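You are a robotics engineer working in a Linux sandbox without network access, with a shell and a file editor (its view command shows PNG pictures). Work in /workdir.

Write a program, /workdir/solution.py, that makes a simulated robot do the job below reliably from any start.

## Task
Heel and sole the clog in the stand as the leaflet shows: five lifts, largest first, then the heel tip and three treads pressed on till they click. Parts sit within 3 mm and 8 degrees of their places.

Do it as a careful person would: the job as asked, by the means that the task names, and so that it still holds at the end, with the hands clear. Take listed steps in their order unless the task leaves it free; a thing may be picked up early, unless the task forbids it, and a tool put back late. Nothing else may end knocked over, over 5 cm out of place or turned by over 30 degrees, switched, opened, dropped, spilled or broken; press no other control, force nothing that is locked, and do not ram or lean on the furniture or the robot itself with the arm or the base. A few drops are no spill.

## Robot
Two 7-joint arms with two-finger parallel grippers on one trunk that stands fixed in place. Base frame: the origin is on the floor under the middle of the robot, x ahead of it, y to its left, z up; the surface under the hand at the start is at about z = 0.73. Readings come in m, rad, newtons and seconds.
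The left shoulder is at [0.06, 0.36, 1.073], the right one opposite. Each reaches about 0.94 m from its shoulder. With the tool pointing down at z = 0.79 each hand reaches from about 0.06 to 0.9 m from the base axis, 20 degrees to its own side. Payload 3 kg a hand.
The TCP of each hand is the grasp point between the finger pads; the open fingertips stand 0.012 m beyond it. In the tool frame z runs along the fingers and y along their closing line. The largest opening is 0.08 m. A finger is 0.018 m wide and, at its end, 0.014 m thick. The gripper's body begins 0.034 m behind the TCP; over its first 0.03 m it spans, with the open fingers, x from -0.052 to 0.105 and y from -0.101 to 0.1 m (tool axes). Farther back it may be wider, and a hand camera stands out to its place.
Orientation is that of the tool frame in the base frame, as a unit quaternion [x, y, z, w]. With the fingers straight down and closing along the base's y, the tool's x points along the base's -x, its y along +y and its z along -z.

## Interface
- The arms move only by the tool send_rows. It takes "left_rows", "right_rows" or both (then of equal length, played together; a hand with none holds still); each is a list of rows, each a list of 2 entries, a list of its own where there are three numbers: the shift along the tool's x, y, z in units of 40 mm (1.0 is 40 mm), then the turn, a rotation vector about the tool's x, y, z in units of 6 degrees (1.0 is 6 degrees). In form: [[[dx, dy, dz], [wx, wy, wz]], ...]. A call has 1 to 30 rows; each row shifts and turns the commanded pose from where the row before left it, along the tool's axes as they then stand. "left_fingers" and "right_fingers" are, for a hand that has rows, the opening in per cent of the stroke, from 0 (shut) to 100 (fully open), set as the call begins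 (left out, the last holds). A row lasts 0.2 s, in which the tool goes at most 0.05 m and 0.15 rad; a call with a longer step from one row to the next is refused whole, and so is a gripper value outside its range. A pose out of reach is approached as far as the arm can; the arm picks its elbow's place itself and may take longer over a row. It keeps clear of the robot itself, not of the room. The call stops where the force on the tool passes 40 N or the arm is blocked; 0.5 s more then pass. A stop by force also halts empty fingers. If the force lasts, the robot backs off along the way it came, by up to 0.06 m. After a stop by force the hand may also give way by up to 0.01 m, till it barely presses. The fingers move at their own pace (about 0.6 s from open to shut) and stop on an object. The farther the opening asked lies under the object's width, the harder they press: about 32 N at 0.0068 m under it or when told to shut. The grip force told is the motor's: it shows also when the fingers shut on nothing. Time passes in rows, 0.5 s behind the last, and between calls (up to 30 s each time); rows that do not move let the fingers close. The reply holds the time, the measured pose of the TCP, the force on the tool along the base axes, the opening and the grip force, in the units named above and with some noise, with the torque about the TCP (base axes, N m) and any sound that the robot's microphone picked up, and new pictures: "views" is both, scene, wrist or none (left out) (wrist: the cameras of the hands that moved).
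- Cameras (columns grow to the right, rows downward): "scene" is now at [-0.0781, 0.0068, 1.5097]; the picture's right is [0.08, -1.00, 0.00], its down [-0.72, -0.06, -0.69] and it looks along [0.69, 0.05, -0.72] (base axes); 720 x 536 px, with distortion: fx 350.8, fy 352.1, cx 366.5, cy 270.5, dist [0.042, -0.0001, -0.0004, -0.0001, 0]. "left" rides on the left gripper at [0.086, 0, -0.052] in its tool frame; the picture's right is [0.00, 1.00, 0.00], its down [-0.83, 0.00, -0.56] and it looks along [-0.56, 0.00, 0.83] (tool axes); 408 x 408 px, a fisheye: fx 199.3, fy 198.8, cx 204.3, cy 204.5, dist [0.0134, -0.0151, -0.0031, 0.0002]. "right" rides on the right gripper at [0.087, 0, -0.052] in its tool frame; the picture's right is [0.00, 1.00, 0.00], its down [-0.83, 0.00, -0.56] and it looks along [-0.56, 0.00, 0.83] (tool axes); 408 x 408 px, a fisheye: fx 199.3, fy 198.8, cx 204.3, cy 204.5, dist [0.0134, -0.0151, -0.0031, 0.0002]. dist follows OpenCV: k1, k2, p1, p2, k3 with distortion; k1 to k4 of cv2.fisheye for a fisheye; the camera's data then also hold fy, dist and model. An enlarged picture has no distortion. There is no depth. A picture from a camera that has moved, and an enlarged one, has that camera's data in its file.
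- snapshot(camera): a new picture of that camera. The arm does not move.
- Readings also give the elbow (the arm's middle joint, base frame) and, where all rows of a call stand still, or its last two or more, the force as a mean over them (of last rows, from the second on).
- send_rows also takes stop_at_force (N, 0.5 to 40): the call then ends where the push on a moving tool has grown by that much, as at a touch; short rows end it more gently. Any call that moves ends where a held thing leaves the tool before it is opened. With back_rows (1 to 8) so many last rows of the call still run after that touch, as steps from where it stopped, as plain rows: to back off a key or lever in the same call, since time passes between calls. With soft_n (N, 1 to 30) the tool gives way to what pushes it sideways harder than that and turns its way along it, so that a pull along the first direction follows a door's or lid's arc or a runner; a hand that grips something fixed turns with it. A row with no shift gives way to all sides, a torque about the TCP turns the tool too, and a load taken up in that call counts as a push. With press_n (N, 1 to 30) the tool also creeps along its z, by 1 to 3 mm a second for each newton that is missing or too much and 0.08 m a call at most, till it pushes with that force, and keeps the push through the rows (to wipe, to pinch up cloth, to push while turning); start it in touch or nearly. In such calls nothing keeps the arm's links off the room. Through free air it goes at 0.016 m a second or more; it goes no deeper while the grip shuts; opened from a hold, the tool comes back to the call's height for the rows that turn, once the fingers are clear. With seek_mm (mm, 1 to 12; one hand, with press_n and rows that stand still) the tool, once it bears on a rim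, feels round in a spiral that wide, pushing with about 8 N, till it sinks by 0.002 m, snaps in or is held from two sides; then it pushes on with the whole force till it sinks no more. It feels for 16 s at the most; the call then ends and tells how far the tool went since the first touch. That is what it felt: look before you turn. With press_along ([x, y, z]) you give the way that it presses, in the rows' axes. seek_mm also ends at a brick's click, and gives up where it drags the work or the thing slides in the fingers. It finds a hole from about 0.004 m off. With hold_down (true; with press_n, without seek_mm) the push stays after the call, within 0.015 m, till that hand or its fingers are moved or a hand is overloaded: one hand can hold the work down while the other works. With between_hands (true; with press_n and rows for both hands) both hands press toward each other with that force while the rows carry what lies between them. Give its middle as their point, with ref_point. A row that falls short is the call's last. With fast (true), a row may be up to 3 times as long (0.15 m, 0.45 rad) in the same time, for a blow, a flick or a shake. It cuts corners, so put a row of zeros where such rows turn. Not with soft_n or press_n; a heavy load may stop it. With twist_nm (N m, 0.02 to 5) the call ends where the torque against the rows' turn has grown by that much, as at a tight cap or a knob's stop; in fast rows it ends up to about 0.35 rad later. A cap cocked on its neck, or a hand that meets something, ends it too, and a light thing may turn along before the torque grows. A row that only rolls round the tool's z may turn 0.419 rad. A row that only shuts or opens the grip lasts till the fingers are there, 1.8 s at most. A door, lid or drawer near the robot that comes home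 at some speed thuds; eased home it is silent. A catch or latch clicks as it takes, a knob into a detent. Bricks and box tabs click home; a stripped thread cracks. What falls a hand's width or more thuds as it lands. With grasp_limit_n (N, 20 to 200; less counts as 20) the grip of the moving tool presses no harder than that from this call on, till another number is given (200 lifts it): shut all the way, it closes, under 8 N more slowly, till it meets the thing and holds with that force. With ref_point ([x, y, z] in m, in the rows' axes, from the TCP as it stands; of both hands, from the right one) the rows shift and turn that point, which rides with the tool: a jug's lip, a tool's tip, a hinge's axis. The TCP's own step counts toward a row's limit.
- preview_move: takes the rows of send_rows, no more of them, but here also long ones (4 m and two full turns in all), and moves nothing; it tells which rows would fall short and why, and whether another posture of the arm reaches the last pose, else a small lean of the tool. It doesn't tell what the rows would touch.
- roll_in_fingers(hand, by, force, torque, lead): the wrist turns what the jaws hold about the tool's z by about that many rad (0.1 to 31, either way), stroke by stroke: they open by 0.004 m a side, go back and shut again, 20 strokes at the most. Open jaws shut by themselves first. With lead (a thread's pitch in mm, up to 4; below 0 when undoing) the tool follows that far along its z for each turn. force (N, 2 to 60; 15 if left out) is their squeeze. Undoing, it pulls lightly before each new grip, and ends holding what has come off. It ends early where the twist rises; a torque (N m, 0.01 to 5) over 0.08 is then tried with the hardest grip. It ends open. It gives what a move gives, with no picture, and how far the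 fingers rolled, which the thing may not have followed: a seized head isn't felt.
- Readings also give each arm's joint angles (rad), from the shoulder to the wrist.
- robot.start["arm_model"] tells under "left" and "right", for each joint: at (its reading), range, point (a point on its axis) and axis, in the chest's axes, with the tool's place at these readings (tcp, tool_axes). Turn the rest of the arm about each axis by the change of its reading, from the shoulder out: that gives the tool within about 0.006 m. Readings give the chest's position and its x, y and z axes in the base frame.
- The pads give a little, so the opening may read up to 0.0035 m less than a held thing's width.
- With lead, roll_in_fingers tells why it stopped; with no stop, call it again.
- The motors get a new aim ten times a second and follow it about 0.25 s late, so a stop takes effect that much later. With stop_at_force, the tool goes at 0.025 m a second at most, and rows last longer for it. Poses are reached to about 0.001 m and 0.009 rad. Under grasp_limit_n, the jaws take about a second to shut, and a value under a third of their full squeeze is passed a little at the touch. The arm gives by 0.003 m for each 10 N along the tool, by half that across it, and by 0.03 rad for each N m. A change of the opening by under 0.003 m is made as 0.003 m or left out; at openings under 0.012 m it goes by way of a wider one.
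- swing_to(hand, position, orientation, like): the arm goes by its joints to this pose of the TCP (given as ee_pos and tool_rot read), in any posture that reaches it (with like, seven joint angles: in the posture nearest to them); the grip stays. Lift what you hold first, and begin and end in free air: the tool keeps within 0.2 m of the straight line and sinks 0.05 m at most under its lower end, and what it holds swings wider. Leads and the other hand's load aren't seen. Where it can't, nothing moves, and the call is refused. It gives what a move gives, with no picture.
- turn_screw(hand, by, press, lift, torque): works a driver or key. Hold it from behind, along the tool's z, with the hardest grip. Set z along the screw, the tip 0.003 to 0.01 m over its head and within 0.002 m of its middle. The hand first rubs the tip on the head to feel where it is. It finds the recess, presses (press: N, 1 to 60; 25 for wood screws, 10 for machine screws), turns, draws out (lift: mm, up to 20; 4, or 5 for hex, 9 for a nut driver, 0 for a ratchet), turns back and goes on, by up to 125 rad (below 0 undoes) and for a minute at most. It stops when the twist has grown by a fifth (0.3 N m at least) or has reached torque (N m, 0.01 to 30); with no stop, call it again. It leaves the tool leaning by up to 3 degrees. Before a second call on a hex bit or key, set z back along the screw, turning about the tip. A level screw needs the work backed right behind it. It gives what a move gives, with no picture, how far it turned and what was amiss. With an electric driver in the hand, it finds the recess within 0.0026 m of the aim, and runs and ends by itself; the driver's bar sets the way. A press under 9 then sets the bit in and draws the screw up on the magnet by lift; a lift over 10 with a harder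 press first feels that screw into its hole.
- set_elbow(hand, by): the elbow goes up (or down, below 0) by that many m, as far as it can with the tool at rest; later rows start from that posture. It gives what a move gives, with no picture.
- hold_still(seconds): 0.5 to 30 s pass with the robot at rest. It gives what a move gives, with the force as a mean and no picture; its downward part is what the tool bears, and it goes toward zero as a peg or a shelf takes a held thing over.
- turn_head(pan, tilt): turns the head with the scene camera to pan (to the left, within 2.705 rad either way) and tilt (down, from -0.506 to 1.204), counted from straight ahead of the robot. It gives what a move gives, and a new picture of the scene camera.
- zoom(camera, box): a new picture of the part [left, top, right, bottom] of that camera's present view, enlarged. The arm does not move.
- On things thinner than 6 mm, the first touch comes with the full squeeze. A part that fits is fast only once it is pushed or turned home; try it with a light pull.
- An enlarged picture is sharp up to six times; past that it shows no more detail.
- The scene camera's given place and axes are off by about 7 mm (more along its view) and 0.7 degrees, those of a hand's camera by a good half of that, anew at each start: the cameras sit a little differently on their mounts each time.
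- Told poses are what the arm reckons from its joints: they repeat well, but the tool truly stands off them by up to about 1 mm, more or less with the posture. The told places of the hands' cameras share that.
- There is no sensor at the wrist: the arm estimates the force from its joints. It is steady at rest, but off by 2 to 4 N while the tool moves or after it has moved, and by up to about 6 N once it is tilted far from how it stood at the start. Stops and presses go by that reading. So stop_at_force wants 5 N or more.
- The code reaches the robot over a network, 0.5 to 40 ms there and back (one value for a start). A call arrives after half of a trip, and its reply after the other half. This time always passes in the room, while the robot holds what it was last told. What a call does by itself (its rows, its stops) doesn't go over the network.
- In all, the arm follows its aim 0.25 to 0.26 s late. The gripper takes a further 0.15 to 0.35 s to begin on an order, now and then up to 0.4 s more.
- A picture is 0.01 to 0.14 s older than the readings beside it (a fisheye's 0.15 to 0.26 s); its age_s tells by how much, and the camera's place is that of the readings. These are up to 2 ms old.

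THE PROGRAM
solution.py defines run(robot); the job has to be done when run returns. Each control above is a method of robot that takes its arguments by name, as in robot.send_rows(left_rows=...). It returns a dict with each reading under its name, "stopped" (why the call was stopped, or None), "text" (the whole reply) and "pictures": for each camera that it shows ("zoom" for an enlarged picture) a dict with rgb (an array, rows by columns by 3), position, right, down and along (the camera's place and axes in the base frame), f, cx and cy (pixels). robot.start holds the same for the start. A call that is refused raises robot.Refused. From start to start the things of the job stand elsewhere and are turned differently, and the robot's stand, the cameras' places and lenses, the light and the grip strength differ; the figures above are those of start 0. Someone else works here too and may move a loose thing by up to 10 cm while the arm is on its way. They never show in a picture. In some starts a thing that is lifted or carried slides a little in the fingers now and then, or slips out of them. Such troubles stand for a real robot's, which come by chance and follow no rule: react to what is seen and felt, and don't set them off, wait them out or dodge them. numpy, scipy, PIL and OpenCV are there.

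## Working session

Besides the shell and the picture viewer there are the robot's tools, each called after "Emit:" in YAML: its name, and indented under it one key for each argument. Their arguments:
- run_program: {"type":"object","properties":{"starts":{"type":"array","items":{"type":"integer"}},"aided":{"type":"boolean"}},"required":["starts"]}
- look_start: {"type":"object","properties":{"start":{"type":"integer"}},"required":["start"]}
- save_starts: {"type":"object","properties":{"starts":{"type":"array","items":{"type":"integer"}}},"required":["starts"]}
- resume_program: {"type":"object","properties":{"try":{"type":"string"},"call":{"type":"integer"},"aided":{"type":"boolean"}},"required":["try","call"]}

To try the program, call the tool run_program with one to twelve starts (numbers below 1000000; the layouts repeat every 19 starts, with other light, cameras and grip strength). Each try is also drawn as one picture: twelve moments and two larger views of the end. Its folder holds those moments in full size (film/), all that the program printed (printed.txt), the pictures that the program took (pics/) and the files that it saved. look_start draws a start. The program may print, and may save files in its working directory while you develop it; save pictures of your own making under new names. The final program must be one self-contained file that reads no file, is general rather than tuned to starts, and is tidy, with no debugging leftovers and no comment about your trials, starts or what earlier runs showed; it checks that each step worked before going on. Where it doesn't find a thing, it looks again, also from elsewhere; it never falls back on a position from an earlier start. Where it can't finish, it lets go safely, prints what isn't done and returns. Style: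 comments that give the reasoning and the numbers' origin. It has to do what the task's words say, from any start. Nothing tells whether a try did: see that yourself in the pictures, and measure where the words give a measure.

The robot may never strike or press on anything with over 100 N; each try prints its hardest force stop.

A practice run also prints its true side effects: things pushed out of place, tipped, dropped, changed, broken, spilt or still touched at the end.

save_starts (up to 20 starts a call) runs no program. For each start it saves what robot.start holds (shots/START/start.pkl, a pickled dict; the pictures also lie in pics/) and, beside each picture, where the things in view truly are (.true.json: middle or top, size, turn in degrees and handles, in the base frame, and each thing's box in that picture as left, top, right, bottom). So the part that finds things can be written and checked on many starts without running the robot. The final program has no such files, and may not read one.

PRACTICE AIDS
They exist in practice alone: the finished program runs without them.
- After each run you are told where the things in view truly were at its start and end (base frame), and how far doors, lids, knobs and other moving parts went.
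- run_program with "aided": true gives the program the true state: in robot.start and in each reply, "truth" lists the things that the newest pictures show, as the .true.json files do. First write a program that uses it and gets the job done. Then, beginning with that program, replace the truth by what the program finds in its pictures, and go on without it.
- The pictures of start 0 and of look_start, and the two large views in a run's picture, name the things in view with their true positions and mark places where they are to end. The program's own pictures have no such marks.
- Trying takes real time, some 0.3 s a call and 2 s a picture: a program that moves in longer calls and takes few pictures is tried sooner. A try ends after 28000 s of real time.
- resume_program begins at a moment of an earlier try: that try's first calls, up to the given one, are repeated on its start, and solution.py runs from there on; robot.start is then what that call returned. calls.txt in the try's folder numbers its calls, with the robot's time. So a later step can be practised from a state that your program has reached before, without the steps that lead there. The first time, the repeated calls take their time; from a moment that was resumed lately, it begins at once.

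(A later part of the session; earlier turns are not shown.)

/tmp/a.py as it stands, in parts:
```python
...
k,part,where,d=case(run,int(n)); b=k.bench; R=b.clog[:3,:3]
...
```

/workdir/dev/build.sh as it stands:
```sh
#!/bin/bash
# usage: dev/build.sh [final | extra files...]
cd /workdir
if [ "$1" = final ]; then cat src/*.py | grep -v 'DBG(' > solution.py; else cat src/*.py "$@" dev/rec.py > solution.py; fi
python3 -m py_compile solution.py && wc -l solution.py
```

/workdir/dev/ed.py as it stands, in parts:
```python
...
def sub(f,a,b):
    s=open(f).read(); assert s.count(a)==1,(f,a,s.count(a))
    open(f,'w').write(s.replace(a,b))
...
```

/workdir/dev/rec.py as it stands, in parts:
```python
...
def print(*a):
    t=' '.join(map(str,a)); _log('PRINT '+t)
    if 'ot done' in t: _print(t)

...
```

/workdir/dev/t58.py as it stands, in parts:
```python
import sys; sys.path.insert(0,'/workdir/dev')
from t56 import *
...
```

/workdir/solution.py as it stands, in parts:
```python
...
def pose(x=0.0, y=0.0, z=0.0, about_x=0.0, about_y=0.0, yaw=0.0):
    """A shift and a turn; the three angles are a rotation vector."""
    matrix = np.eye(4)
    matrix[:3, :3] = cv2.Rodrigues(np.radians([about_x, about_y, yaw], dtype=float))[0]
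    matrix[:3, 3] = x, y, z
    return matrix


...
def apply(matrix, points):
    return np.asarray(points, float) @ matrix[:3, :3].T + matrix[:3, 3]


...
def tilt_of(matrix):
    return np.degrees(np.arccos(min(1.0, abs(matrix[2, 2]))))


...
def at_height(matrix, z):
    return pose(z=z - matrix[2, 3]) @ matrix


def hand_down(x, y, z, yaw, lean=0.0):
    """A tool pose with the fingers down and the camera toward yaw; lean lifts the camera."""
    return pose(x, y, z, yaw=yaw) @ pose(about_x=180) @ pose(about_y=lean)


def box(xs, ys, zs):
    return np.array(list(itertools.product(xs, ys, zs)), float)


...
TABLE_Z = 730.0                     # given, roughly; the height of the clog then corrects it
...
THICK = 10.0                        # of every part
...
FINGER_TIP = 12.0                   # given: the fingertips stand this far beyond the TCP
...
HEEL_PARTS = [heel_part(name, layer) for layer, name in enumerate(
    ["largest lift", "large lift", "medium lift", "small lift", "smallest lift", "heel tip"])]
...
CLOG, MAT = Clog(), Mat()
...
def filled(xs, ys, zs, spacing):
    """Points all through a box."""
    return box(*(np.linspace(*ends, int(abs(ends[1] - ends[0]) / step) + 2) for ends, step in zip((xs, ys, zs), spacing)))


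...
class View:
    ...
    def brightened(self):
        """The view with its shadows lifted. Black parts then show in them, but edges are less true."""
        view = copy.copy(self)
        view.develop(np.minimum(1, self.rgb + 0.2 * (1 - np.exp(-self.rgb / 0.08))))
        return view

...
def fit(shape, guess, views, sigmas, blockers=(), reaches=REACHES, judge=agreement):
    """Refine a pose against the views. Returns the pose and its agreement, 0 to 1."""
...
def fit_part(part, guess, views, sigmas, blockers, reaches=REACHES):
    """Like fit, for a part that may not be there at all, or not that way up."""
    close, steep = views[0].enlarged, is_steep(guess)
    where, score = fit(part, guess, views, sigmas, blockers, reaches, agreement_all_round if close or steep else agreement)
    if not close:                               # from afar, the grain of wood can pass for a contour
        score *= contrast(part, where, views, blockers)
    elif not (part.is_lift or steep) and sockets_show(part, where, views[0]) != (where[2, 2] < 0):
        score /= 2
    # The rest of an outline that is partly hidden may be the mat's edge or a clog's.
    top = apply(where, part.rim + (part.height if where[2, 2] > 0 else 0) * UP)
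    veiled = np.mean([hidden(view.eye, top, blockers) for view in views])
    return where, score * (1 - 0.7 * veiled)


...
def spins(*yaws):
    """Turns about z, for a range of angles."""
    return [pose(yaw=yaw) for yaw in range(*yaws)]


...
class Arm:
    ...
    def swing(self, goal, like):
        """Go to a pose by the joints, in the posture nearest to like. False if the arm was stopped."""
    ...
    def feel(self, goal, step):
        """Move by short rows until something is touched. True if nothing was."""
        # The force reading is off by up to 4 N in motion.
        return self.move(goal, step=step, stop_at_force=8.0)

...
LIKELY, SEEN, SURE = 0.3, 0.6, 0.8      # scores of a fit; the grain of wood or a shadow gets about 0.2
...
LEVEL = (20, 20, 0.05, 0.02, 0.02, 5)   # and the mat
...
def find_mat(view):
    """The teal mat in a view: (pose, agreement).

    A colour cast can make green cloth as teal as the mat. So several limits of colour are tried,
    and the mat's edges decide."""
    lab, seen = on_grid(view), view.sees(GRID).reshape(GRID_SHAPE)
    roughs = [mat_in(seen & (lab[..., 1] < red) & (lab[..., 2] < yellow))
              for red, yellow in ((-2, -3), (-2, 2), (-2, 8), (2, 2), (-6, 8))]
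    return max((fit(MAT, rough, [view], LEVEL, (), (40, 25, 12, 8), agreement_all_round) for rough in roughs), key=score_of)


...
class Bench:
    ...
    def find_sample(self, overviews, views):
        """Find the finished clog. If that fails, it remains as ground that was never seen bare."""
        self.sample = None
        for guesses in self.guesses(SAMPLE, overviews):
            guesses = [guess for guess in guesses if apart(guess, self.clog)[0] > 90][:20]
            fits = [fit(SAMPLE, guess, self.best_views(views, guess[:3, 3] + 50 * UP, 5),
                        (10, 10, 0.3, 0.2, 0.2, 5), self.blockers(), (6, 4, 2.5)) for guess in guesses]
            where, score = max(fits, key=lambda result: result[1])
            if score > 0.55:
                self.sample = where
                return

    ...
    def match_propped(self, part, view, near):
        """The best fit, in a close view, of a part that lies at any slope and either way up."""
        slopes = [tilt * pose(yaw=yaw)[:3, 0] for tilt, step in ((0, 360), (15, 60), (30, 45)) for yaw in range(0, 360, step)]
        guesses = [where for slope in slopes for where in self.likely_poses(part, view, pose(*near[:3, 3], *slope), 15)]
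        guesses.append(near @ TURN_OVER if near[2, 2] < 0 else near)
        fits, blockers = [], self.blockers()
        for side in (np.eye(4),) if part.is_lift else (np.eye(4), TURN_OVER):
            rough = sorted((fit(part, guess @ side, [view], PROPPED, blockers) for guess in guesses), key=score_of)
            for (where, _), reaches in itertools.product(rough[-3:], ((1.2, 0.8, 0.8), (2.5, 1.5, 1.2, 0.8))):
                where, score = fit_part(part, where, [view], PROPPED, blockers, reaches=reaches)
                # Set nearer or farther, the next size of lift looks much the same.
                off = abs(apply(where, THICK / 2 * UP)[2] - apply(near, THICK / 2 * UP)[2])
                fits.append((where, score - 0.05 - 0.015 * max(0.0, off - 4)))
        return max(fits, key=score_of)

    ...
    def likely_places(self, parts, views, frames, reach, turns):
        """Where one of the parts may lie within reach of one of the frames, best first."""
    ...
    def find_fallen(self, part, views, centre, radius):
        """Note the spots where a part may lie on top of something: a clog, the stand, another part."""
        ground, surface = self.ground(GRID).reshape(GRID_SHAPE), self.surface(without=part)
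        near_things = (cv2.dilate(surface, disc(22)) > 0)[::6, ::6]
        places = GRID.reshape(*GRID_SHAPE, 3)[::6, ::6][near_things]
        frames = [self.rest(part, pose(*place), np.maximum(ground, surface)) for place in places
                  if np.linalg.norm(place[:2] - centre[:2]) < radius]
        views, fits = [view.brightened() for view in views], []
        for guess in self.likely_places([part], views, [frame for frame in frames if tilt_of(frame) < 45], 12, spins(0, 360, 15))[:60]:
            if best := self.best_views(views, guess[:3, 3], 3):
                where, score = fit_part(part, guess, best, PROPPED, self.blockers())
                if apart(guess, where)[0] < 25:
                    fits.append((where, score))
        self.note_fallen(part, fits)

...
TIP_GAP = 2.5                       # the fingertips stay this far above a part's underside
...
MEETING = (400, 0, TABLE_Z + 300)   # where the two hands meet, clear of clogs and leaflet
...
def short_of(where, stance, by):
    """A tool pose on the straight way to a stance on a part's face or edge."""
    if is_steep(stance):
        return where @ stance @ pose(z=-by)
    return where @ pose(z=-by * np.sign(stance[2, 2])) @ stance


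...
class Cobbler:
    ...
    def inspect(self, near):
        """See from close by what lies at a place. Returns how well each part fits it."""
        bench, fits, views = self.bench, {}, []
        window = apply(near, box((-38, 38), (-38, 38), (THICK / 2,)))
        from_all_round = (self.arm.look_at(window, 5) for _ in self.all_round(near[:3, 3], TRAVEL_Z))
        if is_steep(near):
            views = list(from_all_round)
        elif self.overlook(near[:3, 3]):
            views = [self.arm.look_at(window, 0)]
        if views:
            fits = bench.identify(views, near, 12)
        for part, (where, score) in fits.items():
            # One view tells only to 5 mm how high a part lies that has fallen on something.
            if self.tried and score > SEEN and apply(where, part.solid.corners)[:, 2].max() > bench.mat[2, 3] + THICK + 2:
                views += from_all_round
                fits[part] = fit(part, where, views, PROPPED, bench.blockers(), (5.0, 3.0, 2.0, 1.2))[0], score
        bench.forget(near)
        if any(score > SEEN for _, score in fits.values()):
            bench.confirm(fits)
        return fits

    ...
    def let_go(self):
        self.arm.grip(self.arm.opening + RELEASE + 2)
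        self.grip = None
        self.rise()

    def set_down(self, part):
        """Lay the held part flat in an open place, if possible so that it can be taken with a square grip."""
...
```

```bash
cd /workdir && sed -n 1700,2006p solution.py
```

```text
            repeats = sum(np.all(np.less(apart(tool, earlier), (12, 25))) for earlier in self.tried)
            if repeats >= (1 if margin == TIGHT else 2):
                continue
            grip = inverse(where) @ raised(where @ grip, rise)
            cost += 3 * rise + 25 * repeats
            for arm in arms:
                detour = square and not upside_down(grip) and self.seating(arm, part, grip, width, relief) is None
                found.append((cost + DETOUR * detour + 3 * (arm is not self.arm)
                              + max(0, arm.stretch(tool) - 670) / 4, arm, grip, opening, aside))
        yield from sorted(found, key=lambda plan: plan[0])

    def seize(self, arm, part, where, stance):
        """Close in on a part and shut the fingers on it. Returns the tool's pose in its frame."""
        if not arm.feel(short_of(where, stance, APPROACH), 5.0):
            raise Trouble("the hand met something on its way")
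        # A last look, for someone may have moved it meanwhile. Behind the heel it may not show.
        corners, blockers, seen = apply(where, part.solid.corners), self.bench.blockers(), where
        view = arm.look_at(corners)
        if view.sees(corners, blockers).mean() > 0.3:
            seen, score = fit(part, where, [view], (3, 3, 1, 1.5, 1.5, 5), blockers)
            if score < 0.5 or apart(where, seen)[0] > 5:
                raise Trouble("it has moved")
        level = pose(*(seen - where)[:3, 3]) @ where @ pose(yaw=difference(where, seen)[5])
        if not (arm.feel(short_of(level, stance, 14), 4.0) and arm.feel(level @ stance, 2.0)) \
                and apart(level @ stance, arm.tool)[0] > 3:
            raise Trouble("the fingers met something beside it")
        arm.grip(0)
        if arm.opening < EMPTY:
            raise Trouble("the fingers shut on nothing")
        return inverse(seen) @ arm.tool

    def shoves(self, part, where):
        """Ways to push a part toward the open with a fingertip: (arm, opening, start, end)."""
        relief, itself = self.bench.relief(without=part), Relief(heights_of([(part.solid, where)]))
        corners, middle = apply(where, part.solid.corners), apply(where, part.centroid + THICK / 2 * UP)
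        foot = corners[corners[:, 2] < corners[:, 2].min() + 15]
        room = distances(relief.heights > self.bench.mat[2, 3] + 30)

        def gain(way):
            return np.diff(room[tuple(cells_of(np.array([middle, middle + 30 * way])).T)])[0]

        ways = [way for way in sorted(circle((0, 0, 0), 1, np.arange(0, 360, 15))[0], key=gain, reverse=True)
                if gain(way) > 0 and any(relief.depth(foot + far * way, TIGHT) < 3 for far in (15, 30))]
        # With the jaws open, one finger does it and the hand stands well to one side.
        for far, aside, way, lean, side, yaw in itertools.product(
                (40, 27), (0, 14, -14), ways, (0, 10, -10, 20, -20, 35), (0, 1, -1), range(0, 360, 5)):
            opening, back = STROKE * abs(side), np.max((middle - corners) @ way) + 20 - 5 * abs(side)
            behind = middle + aside * np.cross(UP, way) - back * way
            tip = hand_down(*behind[:2], foot[:, 2].min() + TIP_GAP, yaw, lean)
            start = tip @ pose(9 * np.sign(lean), side * (opening / 2 + 7), -FINGER_TIP)
            # The lowest edge of the fingertip has to lead, and to meet the part well below its top.
            if lean * (way @ start[:3, 0]) > 12:
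                continue
            limit = itself.depth((tip[:3, 3] + (far - 6) * way)[None], CLOSE) - 4
            stroke = [pose(*share * far * way) @ start for share in (0, 1, 0.33, 0.67)]
            if all(relief.clash(tool, opening, TIGHT) < limit for tool in stroke):
                rise = max(relief.clash(tool, opening, TIGHT) for tool in stroke)
                stroke = [raised(tool, rise) for tool in stroke]
                yield from ((arm, opening, *stroke[:2]) for arm in self.arms
                            if itself.clash(stroke[0], opening, TIGHT) == 0
                            and all(relief.admits(arm, tool) for tool in stroke))

    def shove(self, part, where):
        """Push a part out of a tight place, in a way that has not been tried yet."""
        for arm, opening, start, end in self.shoves(part, where):
            if all(apart(end, earlier)[0] > 10 for earlier in self.tried):
                self.tried.append(end)
                self.use(arm)
                arm.grip(opening)
                self.travel(at_height(start, TRAVEL_Z))
                if arm.feel(raised(start, 15), 5.0) and arm.feel(start, 2.0):
                    arm.feel(end, 3.0)
                self.bench.forget(where)
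                return self.rise()

    def pick(self, part):
        where = self.locate(part)
        for _, arm, grip, opening, aside in itertools.islice(self.plans(part, where), 10):
            stance = grip @ pose(y=aside)
            self.use(arm)
            arm.grip(opening)
            self.travel(at_height(short_of(where, stance, APPROACH), TRAVEL_Z))
            if arm.previews_well(where @ stance):
                break
        else:
            self.shove(part, where)
            raise Trouble("there was no room for the hand round it")
        self.tried.append(where @ stance)
        self.grip = self.seize(arm, part, where, stance) @ pose(y=-aside)
        self.bench.forget(where)
        self.go(raised(arm.aim, 20))
        self.rise()
        self.measure_grip(part)

    def turn_over(self, part):
        """Pass a part that lay upside down to the other hand, which takes it by its top."""
        giver, (taker,) = self.arm, (arm for arm in self.arms if arm is not self.arm)
        self.park()
        homes = [(arm, arm.aim, arm.joints) for arm in (giver, taker)]
        # The two pairs of fingers close across each other, and the cameras stand either side of upright.
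        _, _, stance, width = min((way for way in grips(part) if abs(way[2][:3, 1] @ self.grip[:3, 1]) < 0.4),
                                  key=lambda way: way[0])
        x, y = stance[:2, 0] + self.grip[:2, 0]
        where = pose(*MEETING, about_x=-90 * taker.outward) @ pose(yaw=-90 * taker.outward - np.degrees(np.arctan2(y, x)))
        try:
            taker.grip(width + 14)
            if not (giver.swing(where @ self.grip, giver.joints) and taker.swing(short_of(where, stance, 70), taker.joints)):
                raise Trouble("the hands do not get together")
            self.measure_grip(part)
            grip = self.seize(taker, part, giver.tool @ inverse(self.grip), stance)
            giver.grip(giver.opening + RELEASE + 2)
            self.arm, self.grip = taker, grip
        finally:
            if self.arm is giver:
                taker.grip(width + 14)
            for arm, home, joints in sorted(homes, key=lambda entry: entry[0] is self.arm):
                if tilt_of(arm.aim) > 10 and not (arm.move(arm.aim @ pose(z=-50)) and arm.swing(home, joints)):
                    arm.swing(home, joints)
        self.measure_grip(part)

    def let_go(self):
        self.arm.grip(self.arm.opening + RELEASE + 2)
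        self.grip = None
        self.rise()

    def set_down(self, part):
        """Lay the held part flat in an open place, if possible so that it can be taken with a square grip."""
        arm, relief, grip = self.arm, self.bench.relief(), self.grip
        if is_steep(grip):
            # The hand cannot lie level. It leans by 40 degrees, and the part topples the rest of the way.
            across, _, along = grip[2, :3] * np.sign(grip[2, 0])
            grip = grip @ pose(about_y=40 - np.degrees(np.arctan2(across, -along)))
        heading = yaw_of(arm.tool @ inverse(grip))
        side = TURN_OVER if upside_down(grip) else np.eye(4)
        dip = -apply(side @ grip @ inverse(self.grip), part.solid.corners)[:, 2].min()
        places = self.bench.free_places(arm.tool[:3, 3])
        for limit, place, turn in itertools.product((DETOUR, np.inf), places, (0, 45, -45, 90, -90)):
            where = pose(*place, yaw=heading + turn) @ side
            tool = raised(where @ grip, dip)
            if relief.admits(arm, tool) and (rise := relief.clash(tool, arm.opening + RELEASE)) < 15 \
                    and next(self.plans(part, where), [np.inf])[0] < limit:
                break
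        else:
            raise Trouble("there is no free place to lay it")
        self.travel(at_height(tool, TRAVEL_Z))
        if arm.feel(raised(tool, rise + 12), 5.0):
            arm.feel(raised(tool, rise), 1.5)
        if arm.opening < EMPTY:
            raise Trouble("it is not in the fingers")
        self.bench.confirm({part: (where, 1.0)})
        self.let_go()

    # -- mounting ------------------------------------------------------------------------------

    def mount(self, part, seek):
        """Put the held part on its posts and let go. False if its grip does not allow that."""
        arm, bench, relief = self.arm, self.bench, self.bench.relief()
        over = (PIN_TOP if part in HEEL_PARTS else STUD_TOP) - part.seat[2, 3]

        def lifted(by):
            return raised(bench.clog @ part.seat @ self.grip, by)

        def goal():
            return self.seating(arm, part, self.grip, arm.opening, relief)

        def on_top():
            # The posts' tapered ends go 3.5 mm or more into a socket before they bind.
            return arm.tool[2, 3] > lifted(over - 2.2)[2, 3] and not arm.clicked

        if goal() is None:
            return False
        arm.clicked = False
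        self.travel(beside(lifted(0)))
        if not (self.measure_grip(part) and self.find_posts(part)) or goal() is None:
            return False
        self.go(at_height(lifted(0), TRAVEL_Z), lifted(over + 8))
        if not self.measure_grip(part, widely=False):
            raise Trouble("it has shifted in the fingers")
        if (end := goal()) is None:
            return False
        self.go(lifted(over + 2.5))
        arm.settle(lifted(over + 2.5))
        arm.feel(lifted(over - 6), 1.2)
        if on_top() and seek:
            arm.press(10, seek_mm=5)
        if on_top():
            raise Trouble("it sits on top of its posts")
        if part.is_lift:
            arm.feel(at_height(arm.aim, end[2, 3] + 0.5), 3.0)
        else:
            arm.press_till_click()
        if arm.opening < EMPTY:
            raise Trouble("it is not in the fingers")
        self.let_go()
        return True

    def seen_on_seat(self, part):
        """How far the part is off its place on the clog (six numbers); None if it is not there."""
        seat = self.bench.clog @ part.seat
        view = self.arm.look_at(apply(seat, part.solid.corners), 12)
        fits = [fit(part, raised(seat, z), [view], (1, 1, 2, 2, 2, 3), reaches=reaches)
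                for z in (0, 3, 6, 10, 15) for reaches in ((1.2, 0.8, 0.8), (3.0, 2.0, 1.2, 0.8))]
        where, score = max(fits, key=lambda result: result[1] - 0.01 * apart(seat, result[0])[0])
        off = difference(seat, where)
        return off if score > SEEN and np.linalg.norm(off[:2]) < 3 else None

    def fell_into_place(self, part):
        """Whether a part that has just slipped out has dropped onto its posts."""
        seat = (self.bench.clog @ part.seat)[:3, 3]
        over_it = np.linalg.norm((self.disturbed - seat)[:2]) < 25
        return over_it and self.overlook(seat) and self.seen_on_seat(part) is not None

    def press_home(self, part):
        """Press a part down with the fingertips; on a lift they stand either side of the pins."""
        arm = self.arm
        stances = [self.bench.clog @ part.seat @ hand_down(2 * (part in HEEL_PARTS), 0, THICK + FINGER_TIP, yaw) for yaw in (0, 180)]
        tool = min(stances, key=lambda stance: abs(arm.twist(stance)))
        arm.grip(14 if part.is_lift else 0)
        self.travel(at_height(tool, TRAVEL_Z))
        if arm.feel(raised(tool, 15), 4.0):
            arm.feel(raised(tool, -1), 1.5)
        if part.is_lift:
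            arm.press(10)
        else:
            arm.press_till_click()
        self.rise()
        arm.grip(60)

    def secure(self, part):
        """Make sure that a part is home: by its click, or, for a lift, by where it lies."""
        for pressed in (False, True):
            off = self.seen_on_seat(part)
            # The task allows 3 mm and 8 degrees; the picture is good to a third of that.
            lies_well = off is not None and np.linalg.norm(off[:3]) < 2.2 and np.linalg.norm(off[3:]) < 5
            if self.arm.clicked or lies_well and (part.is_lift or pressed):
                return
            if pressed or off is None:
                raise Trouble("it is not on its place")
            self.press_home(part)

    def recover(self):
        """After a mishap: keep what is still held, or else open the hand, and get clear."""
        arm = self.arm
        if self.grip is not None:
            arm.grip(0)
            if arm.opening < EMPTY:
                self.grip = None
        if self.grip is None:
            self.disturbed = arm.tool[:3, 3]
            arm.grip(max(arm.opening + RELEASE, 40))
        self.rise()

    def deliver(self, part, mishaps):
        """Take the held part to the clog. False if it had to be laid down for a new grip instead."""
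        if mishaps < 3 and upside_down(self.grip) and not is_steep(self.grip):
            self.turn_over(part)
        if mishaps < 3 and self.mount(part, seek=mishaps > 0):
            return True
        self.set_down(part)
        return False

    def fit_on(self, part):
        """Fetch a part and put it on, in as many tries as it reasonably takes."""
        self.tried, mishaps, slipped = [], 0, False
        for _ in range(14):
            try:
                placed, slipped = slipped and self.fell_into_place(part), False
                if self.grip is None and not placed:
                    self.pick(part)
                    mishaps = 0
                if placed or self.deliver(part, mishaps):
                    self.secure(part)
                    self.bench.mounted.append(part)
                    self.disturbed = None
                    return
            except NotFound:
                raise
            except Trouble as trouble:
                print(f"{part.name}: {trouble}; trying again")
                held = self.grip is not None
                self.recover()
                mishaps, slipped = mishaps + 1, held and self.grip is None
        raise Trouble("it could not be put on")

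    def work(self):
        for self.arm in self.arms:
            self.park()
        for part in PARTS:
            try:
                self.fit_on(part)
            except Trouble as trouble:
                print(f"{part.name}: {trouble}")
                if self.grip is not None:
                    self.set_down(part)
                if part.is_lift:                # all that follows has to wait for it
                    break
        self.park()


def run(robot):
    cobbler = Cobbler(robot)
    try:
        cobbler.work()
    except (Trouble, robot.Refused) as trouble:
        print("Stopped:", trouble)
    left = ", ".join(part.name for part in cobbler.bench.unmounted)
    print("Not done: " + left if left else "Done: all nine parts are on the clog.")
```

```bash
cd /workdir && sed -n 1108,1146p solution.py; awk 'length > 120 {print FILENAME": "FNR": "length}' src/*.py | grep -v DBG | head -50; grep -n 'DBG(' src/*.py | cut -c1-170; cat dev/ed.py
```

```text
    def rest(self, part, where, surface=None, nudge=0.0):
        """How a part lies at this place and heading, on the bare ground or on a map of heights.

        It rests on the facet, under its weight, of the hull of what is below it. With nudge, its
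        weight is taken to act that much nearer to the low side."""
        flat = pose(*where[:2, 3], yaw=yaw_of(where))
        below = apply(flat, np.concatenate([share * part.rim for share in (1.0, 0.8, 0.55, 0.3)]))
        below[:, 2] = self.ground(below) if surface is None else surface[tuple(cells_of(below).T)]
        weight = apply(flat, part.centroid)
        weight[:2] += nudge * unit(np.sum((below - weight)[:, :2] * (below[:, 2:].mean() - below[:, 2:]), axis=0))
        planes = ConvexHull(np.r_[below, [weight]]).equations
        planes = planes[planes[:, 2] > 0.01]
        plane = planes[np.argmin(-(planes @ [*weight[:2], 0, 1]) / planes[:, 2])]
        height = -(plane @ [*where[:2, 3], 0, 1]) / plane[2]
        tilt = np.degrees(np.arccos(min(1.0, plane[2]))) * unit(np.cross(UP, plane[:3]))
        return pose(*where[:2, 3], height, *tilt) @ pose(yaw=yaw_of(where))

    def stacked(self):
        """The mounted parts, as blockers."""
        return [(part.solid, self.clog @ part.seat, 1.0) for part in self.mounted]

    def blockers(self):
        """Both clogs with all that is on them."""
        return [(solid, self.clog, 1.5) for solid in CLOG.body + CLOG.stand] + self.stacked() \
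            + [(solid, self.sample, 1.5) for solid in SAMPLE.body if self.sample is not None]

    def surface(self, without=None):
        """The heights of all known things but one part; 0 between them."""
        fixed = [blocker[:2] for blocker in self.blockers()] + [(solid, self.clog) for solid in CLOG.pins]
        return heights_of(fixed + [(part.solid, where) for part, where in self.loose.items() if part is not without])

    # -- finding things ------------------------------------------------------------------------

    def chart(self, overviews, views):
        """Find the mat's edges, the finished clog, the bare ground and the parts."""
        roughs = [self.mat] + [find_mat(view)[0] for view in overviews]
        self.mat, _ = max((fit(MAT, at_height(rough, self.clog[2, 3]), views, LEVEL, self.blockers(), (25, 12, 6, 3, 2))
                           for rough in roughs), key=score_of)
src/b_shapes.py: 272: 122
src/c_vision.py: 221: 123
src/e_bench.py: 83: 124
src/e_bench.py: 239: 126
src/e_bench.py: 314: 135
src/f_job.py: 242: 194
src/f_job.py: 245: 122
src/f_job.py: 287: 155
src/f_job.py: 351: 142
src/f_job.py: 398: 146
src/f_job.py: 421: 151
src/f_job.py: 438: 122
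src/f_job.py: 441: 125
src/f_job.py: 555: 133
src/f_job.py:118:            DBG('unwound','',(round(third,2),np.round(arm.joints,2)))
src/f_job.py:242:            found = max(fits, key=lambda candidate: fits[candidate][1]); DBG('inspect',self.wanted.name,{p.name:round(f[1],2) for p,f in fits.items() if 
src/f_job.py:248:                DBG('refined',part.name,difference(where,fits[part][0]).round(1),fits[part][0],views[-1],part)
src/f_job.py:257:        self.wanted = part; DBG('locate',part.name,'')
src/f_job.py:274:        DBG('posts',part.name,(difference(bench.clog,clog).round(2),round(score,2)),clog,view,CLOG)
src/f_job.py:287:        DBG('grip',part.name,(difference(inverse(self.grip),inverse(grip)).round(2),round(score,2),round(arm.opening,1)),view.tool@inverse(grip),view,par
src/f_job.py:351:            DBG('last',part.name,(difference(where,seen).round(2),round(score,2),round(view.sees(corners, blockers).mean(),2)),seen,view,part)
src/f_job.py:398:                DBG('shove',part.name,(arm.side,opening,round(yaw_of(start)),round(tilt_of(start)),start[:3,3].round(),(end-start)[:3,3].round()))
src/f_job.py:405:                DBG('shoved',part.name,((arm.tool-end)[:3,3].round(1),arm.reading[arm.side+'_ft_force']))
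src/f_job.py:421:        DBG('plan',part.name,(arm.side,'cost',round(_),'yaw',round(yaw_of(grip)),'tilt',round(tilt_of(grip)),round(opening),aside,grip[:3,3].round(1)))
src/f_job.py:479:        DBG('setdown',part.name,(place,turn,rise))
src/f_job.py:519:        DBG('touch',part.name,(difference(lifted(0),arm.tool).round(2),over,arm.clicked))
src/f_job.py:522:            DBG('seek',part.name,(difference(lifted(0),arm.tool).round(2),arm.reading['text'][:300]))
src/f_job.py:529:        DBG('down',part.name,(difference(lifted(0),arm.tool).round(2),arm.clicked,arm.reading[arm.side+'_ft_force']))
src/f_job.py:542:        DBG('seat',part.name,(difference(seat,where).round(2),round(score,2)),where,view,part)
src/f_job.py:565:        DBG('pressed',part.name,(difference(tool,arm.tool).round(2),arm.clicked))
src/f_job.py:588:                DBG('LOST','',arm.tool[:3,3].round())
V='/workdir/src/c_vision.py'; J='/workdir/src/f_job.py'; A='/workdir/src/d_arm.py'; B='/workdir/src/e_bench.py'; S='/workdir/src/b_shapes.py'; G='/workdir/src/a_geometry.py'
def sub(f,a,b):
    s=open(f).read(); assert s.count(a)==1,(f,a,s.count(a))
    open(f,'w').write(s.replace(a,b))
def between(f,a,b,new):
    s=open(f).read(); assert s.count(a)==1,(f,a,s.count(a)); i=s.index(a); j=s.index(b,i+1) if b else len(s)
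    open(f,'w').write(s[:i]+new+s[j:])
```

```bash
cd /workdir && cp -r src dev/src_035 && cat > /tmp/e1.py <<'EOF'
import sys; sys.path.insert(0,'/workdir/dev')
from ed import *
sub(S,'''    return box(*(np.linspace(*ends, int(abs(ends[1] - ends[0]) / step) + 2) for ends, step in zip((xs, ys, zs), spacing)))''',
'''    return box(*(np.linspace(*ends, int(np.ptp(ends) / step) + 2) for ends, step in zip((xs, ys, zs), spacing)))''')
sub(V,'''    where, score = fit(part, guess, views, sigmas, blockers, reaches, agreement_all_round if close or steep else agreement)
''','''    judge = agreement_all_round if close or steep else agreement
    where, score = fit(part, guess, views, sigmas, blockers, reaches, judge)
''')
sub(B,'''    return max((fit(MAT, rough, [view], LEVEL, (), (40, 25, 12, 8), agreement_all_round) for rough in roughs), key=score_of)''',
'''    fits = [fit(MAT, rough, [view], LEVEL, (), (40, 25, 12, 8), agreement_all_round) for rough in roughs]
    return max(fits, key=score_of)''')
sub(B,'''        slopes = [tilt * pose(yaw=yaw)[:3, 0] for tilt, step in ((0, 360), (15, 60), (30, 45)) for yaw in range(0, 360, step)]
''','''        slopes = [tilt * spin[:3, 0] for tilt, step in ((0, 360), (15, 60), (30, 45)) for spin in spins(0, 360, step)]
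''')
sub(B,'''        views, fits = [view.brightened() for view in views], []
        for guess in self.likely_places([part], views, [frame for frame in frames if tilt_of(frame) < 45], 12, spins(0, 360, 15))[:60]:
''','''        frames = [frame for frame in frames if tilt_of(frame) < 45]
        views, fits = [view.brightened() for view in views], []
        for guess in self.likely_places([part], views, frames, 12, spins(0, 360, 15))[:60]:
''')
sub(B,'where, score = max(fits, key=lambda result: result[1])\n            if score > 0.55','where, score = max(fits, key=score_of)\n            if score > 0.55')
sub(J,'''            if self.tried and score > SEEN and apply(where, part.solid.corners)[:, 2].max() > bench.mat[2, 3] + THICK + 2:
''','''            top = apply(where, part.solid.corners)[:, 2].max()
            if self.tried and score > SEEN and top > bench.mat[2, 3] + THICK + 2:
''')
sub(J,'''        where = pose(*MEETING, about_x=-90 * taker.outward) @ pose(yaw=-90 * taker.outward - np.degrees(np.arctan2(y, x)))
''','''        quarter = -90 * taker.outward
        where = pose(*MEETING, about_x=quarter) @ pose(yaw=quarter - np.degrees(np.arctan2(y, x)))
''')
sub(J,'''            if not (giver.swing(where @ self.grip, giver.joints) and taker.swing(short_of(where, stance, 70), taker.joints)):
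''','''            if not (giver.swing(where @ self.grip, giver.joints)
                    and taker.swing(short_of(where, stance, 70), taker.joints)):
''')
sub(J,'''        stances = [self.bench.clog @ part.seat @ hand_down(2 * (part in HEEL_PARTS), 0, THICK + FINGER_TIP, yaw) for yaw in (0, 180)]
''','''        seat = self.bench.clog @ part.seat
        stances = [seat @ hand_down(2 * (part in HEEL_PARTS), 0, THICK + FINGER_TIP, yaw) for yaw in (0, 180)]
''')
sub(J,'''    def work(self):
''','''    def give_up(self, part):
        """Lay down a part that is still held: in a free place, or else on whatever is below it."""
        try:
            if self.grip is not None:
                self.set_down(part)
        except Trouble:
            self.arm.feel(at_height(self.arm.aim, TABLE_Z + FINGER_TIP + TIP_GAP), 3.0)
            self.let_go()

    def work(self):
''')
sub(J,'''            except Trouble as trouble:
                print(f"{part.name}: {trouble}")
                if self.grip is not None:
                    self.set_down(part)
''','''            except (Trouble, self.robot.Refused) as trouble:
                print(f"{part.name}: {trouble}")
                self.give_up(part)
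''')
s=open(A).read().rstrip('\n')+'\n'; open(A,'w').write(s)
EOF
python3 /tmp/e1.py; for f in src/*.py; do echo "$f: head=$(head -c 3 $f | od -c | head -1) tail=$(tail -c 4 $f | od -c | head -1)"; done; dev/build.sh final; awk 'length > 120 {print FNR": "length}' solution.py; grep -n -B1 -A1 'self.wanted\|DBG' solution.py; python3 - <<'EOF'
import re,ast
s=open('/workdir/solution.py').read()
print([s[:m.start()].count('\n')+1 for m in re.finditer(r'\n\n\n\n',s)])
t=ast.parse(s)
names={}
for n in ast.walk(t):
    if isinstance(n,(ast.FunctionDef,ast.ClassDef)): names[n.name]=0
for n in t.body:
    if isinstance(n,ast.Assign):
        for x in ast.walk(n.targets[0]):
            if isinstance(x,ast.Name): names[x.id]=0
for k in names:
    c=len(re.findall(r'\b'+k+r'\b',s))
    if c<2: print('unused',k)
EOF
```

```text
src/a_geometry.py: head=0000000   "   "   " tail=0000000   t  \n  \n  \n
src/b_shapes.py: head=0000000   #       - tail=0000000   ]  \n  \n  \n
src/c_vision.py: head=0000000   #       - tail=0000000   t  \n  \n  \n
src/d_arm.py: head=0000000   #       - tail=0000000   s   e   s  \n
src/e_bench.py: head=0000000  \n  \n   # tail=0000000   )   )   ]  \n
src/f_job.py: head=0000000  \n  \n   # tail=0000000   .   "   )  \n
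2019 solution.py
[]
```

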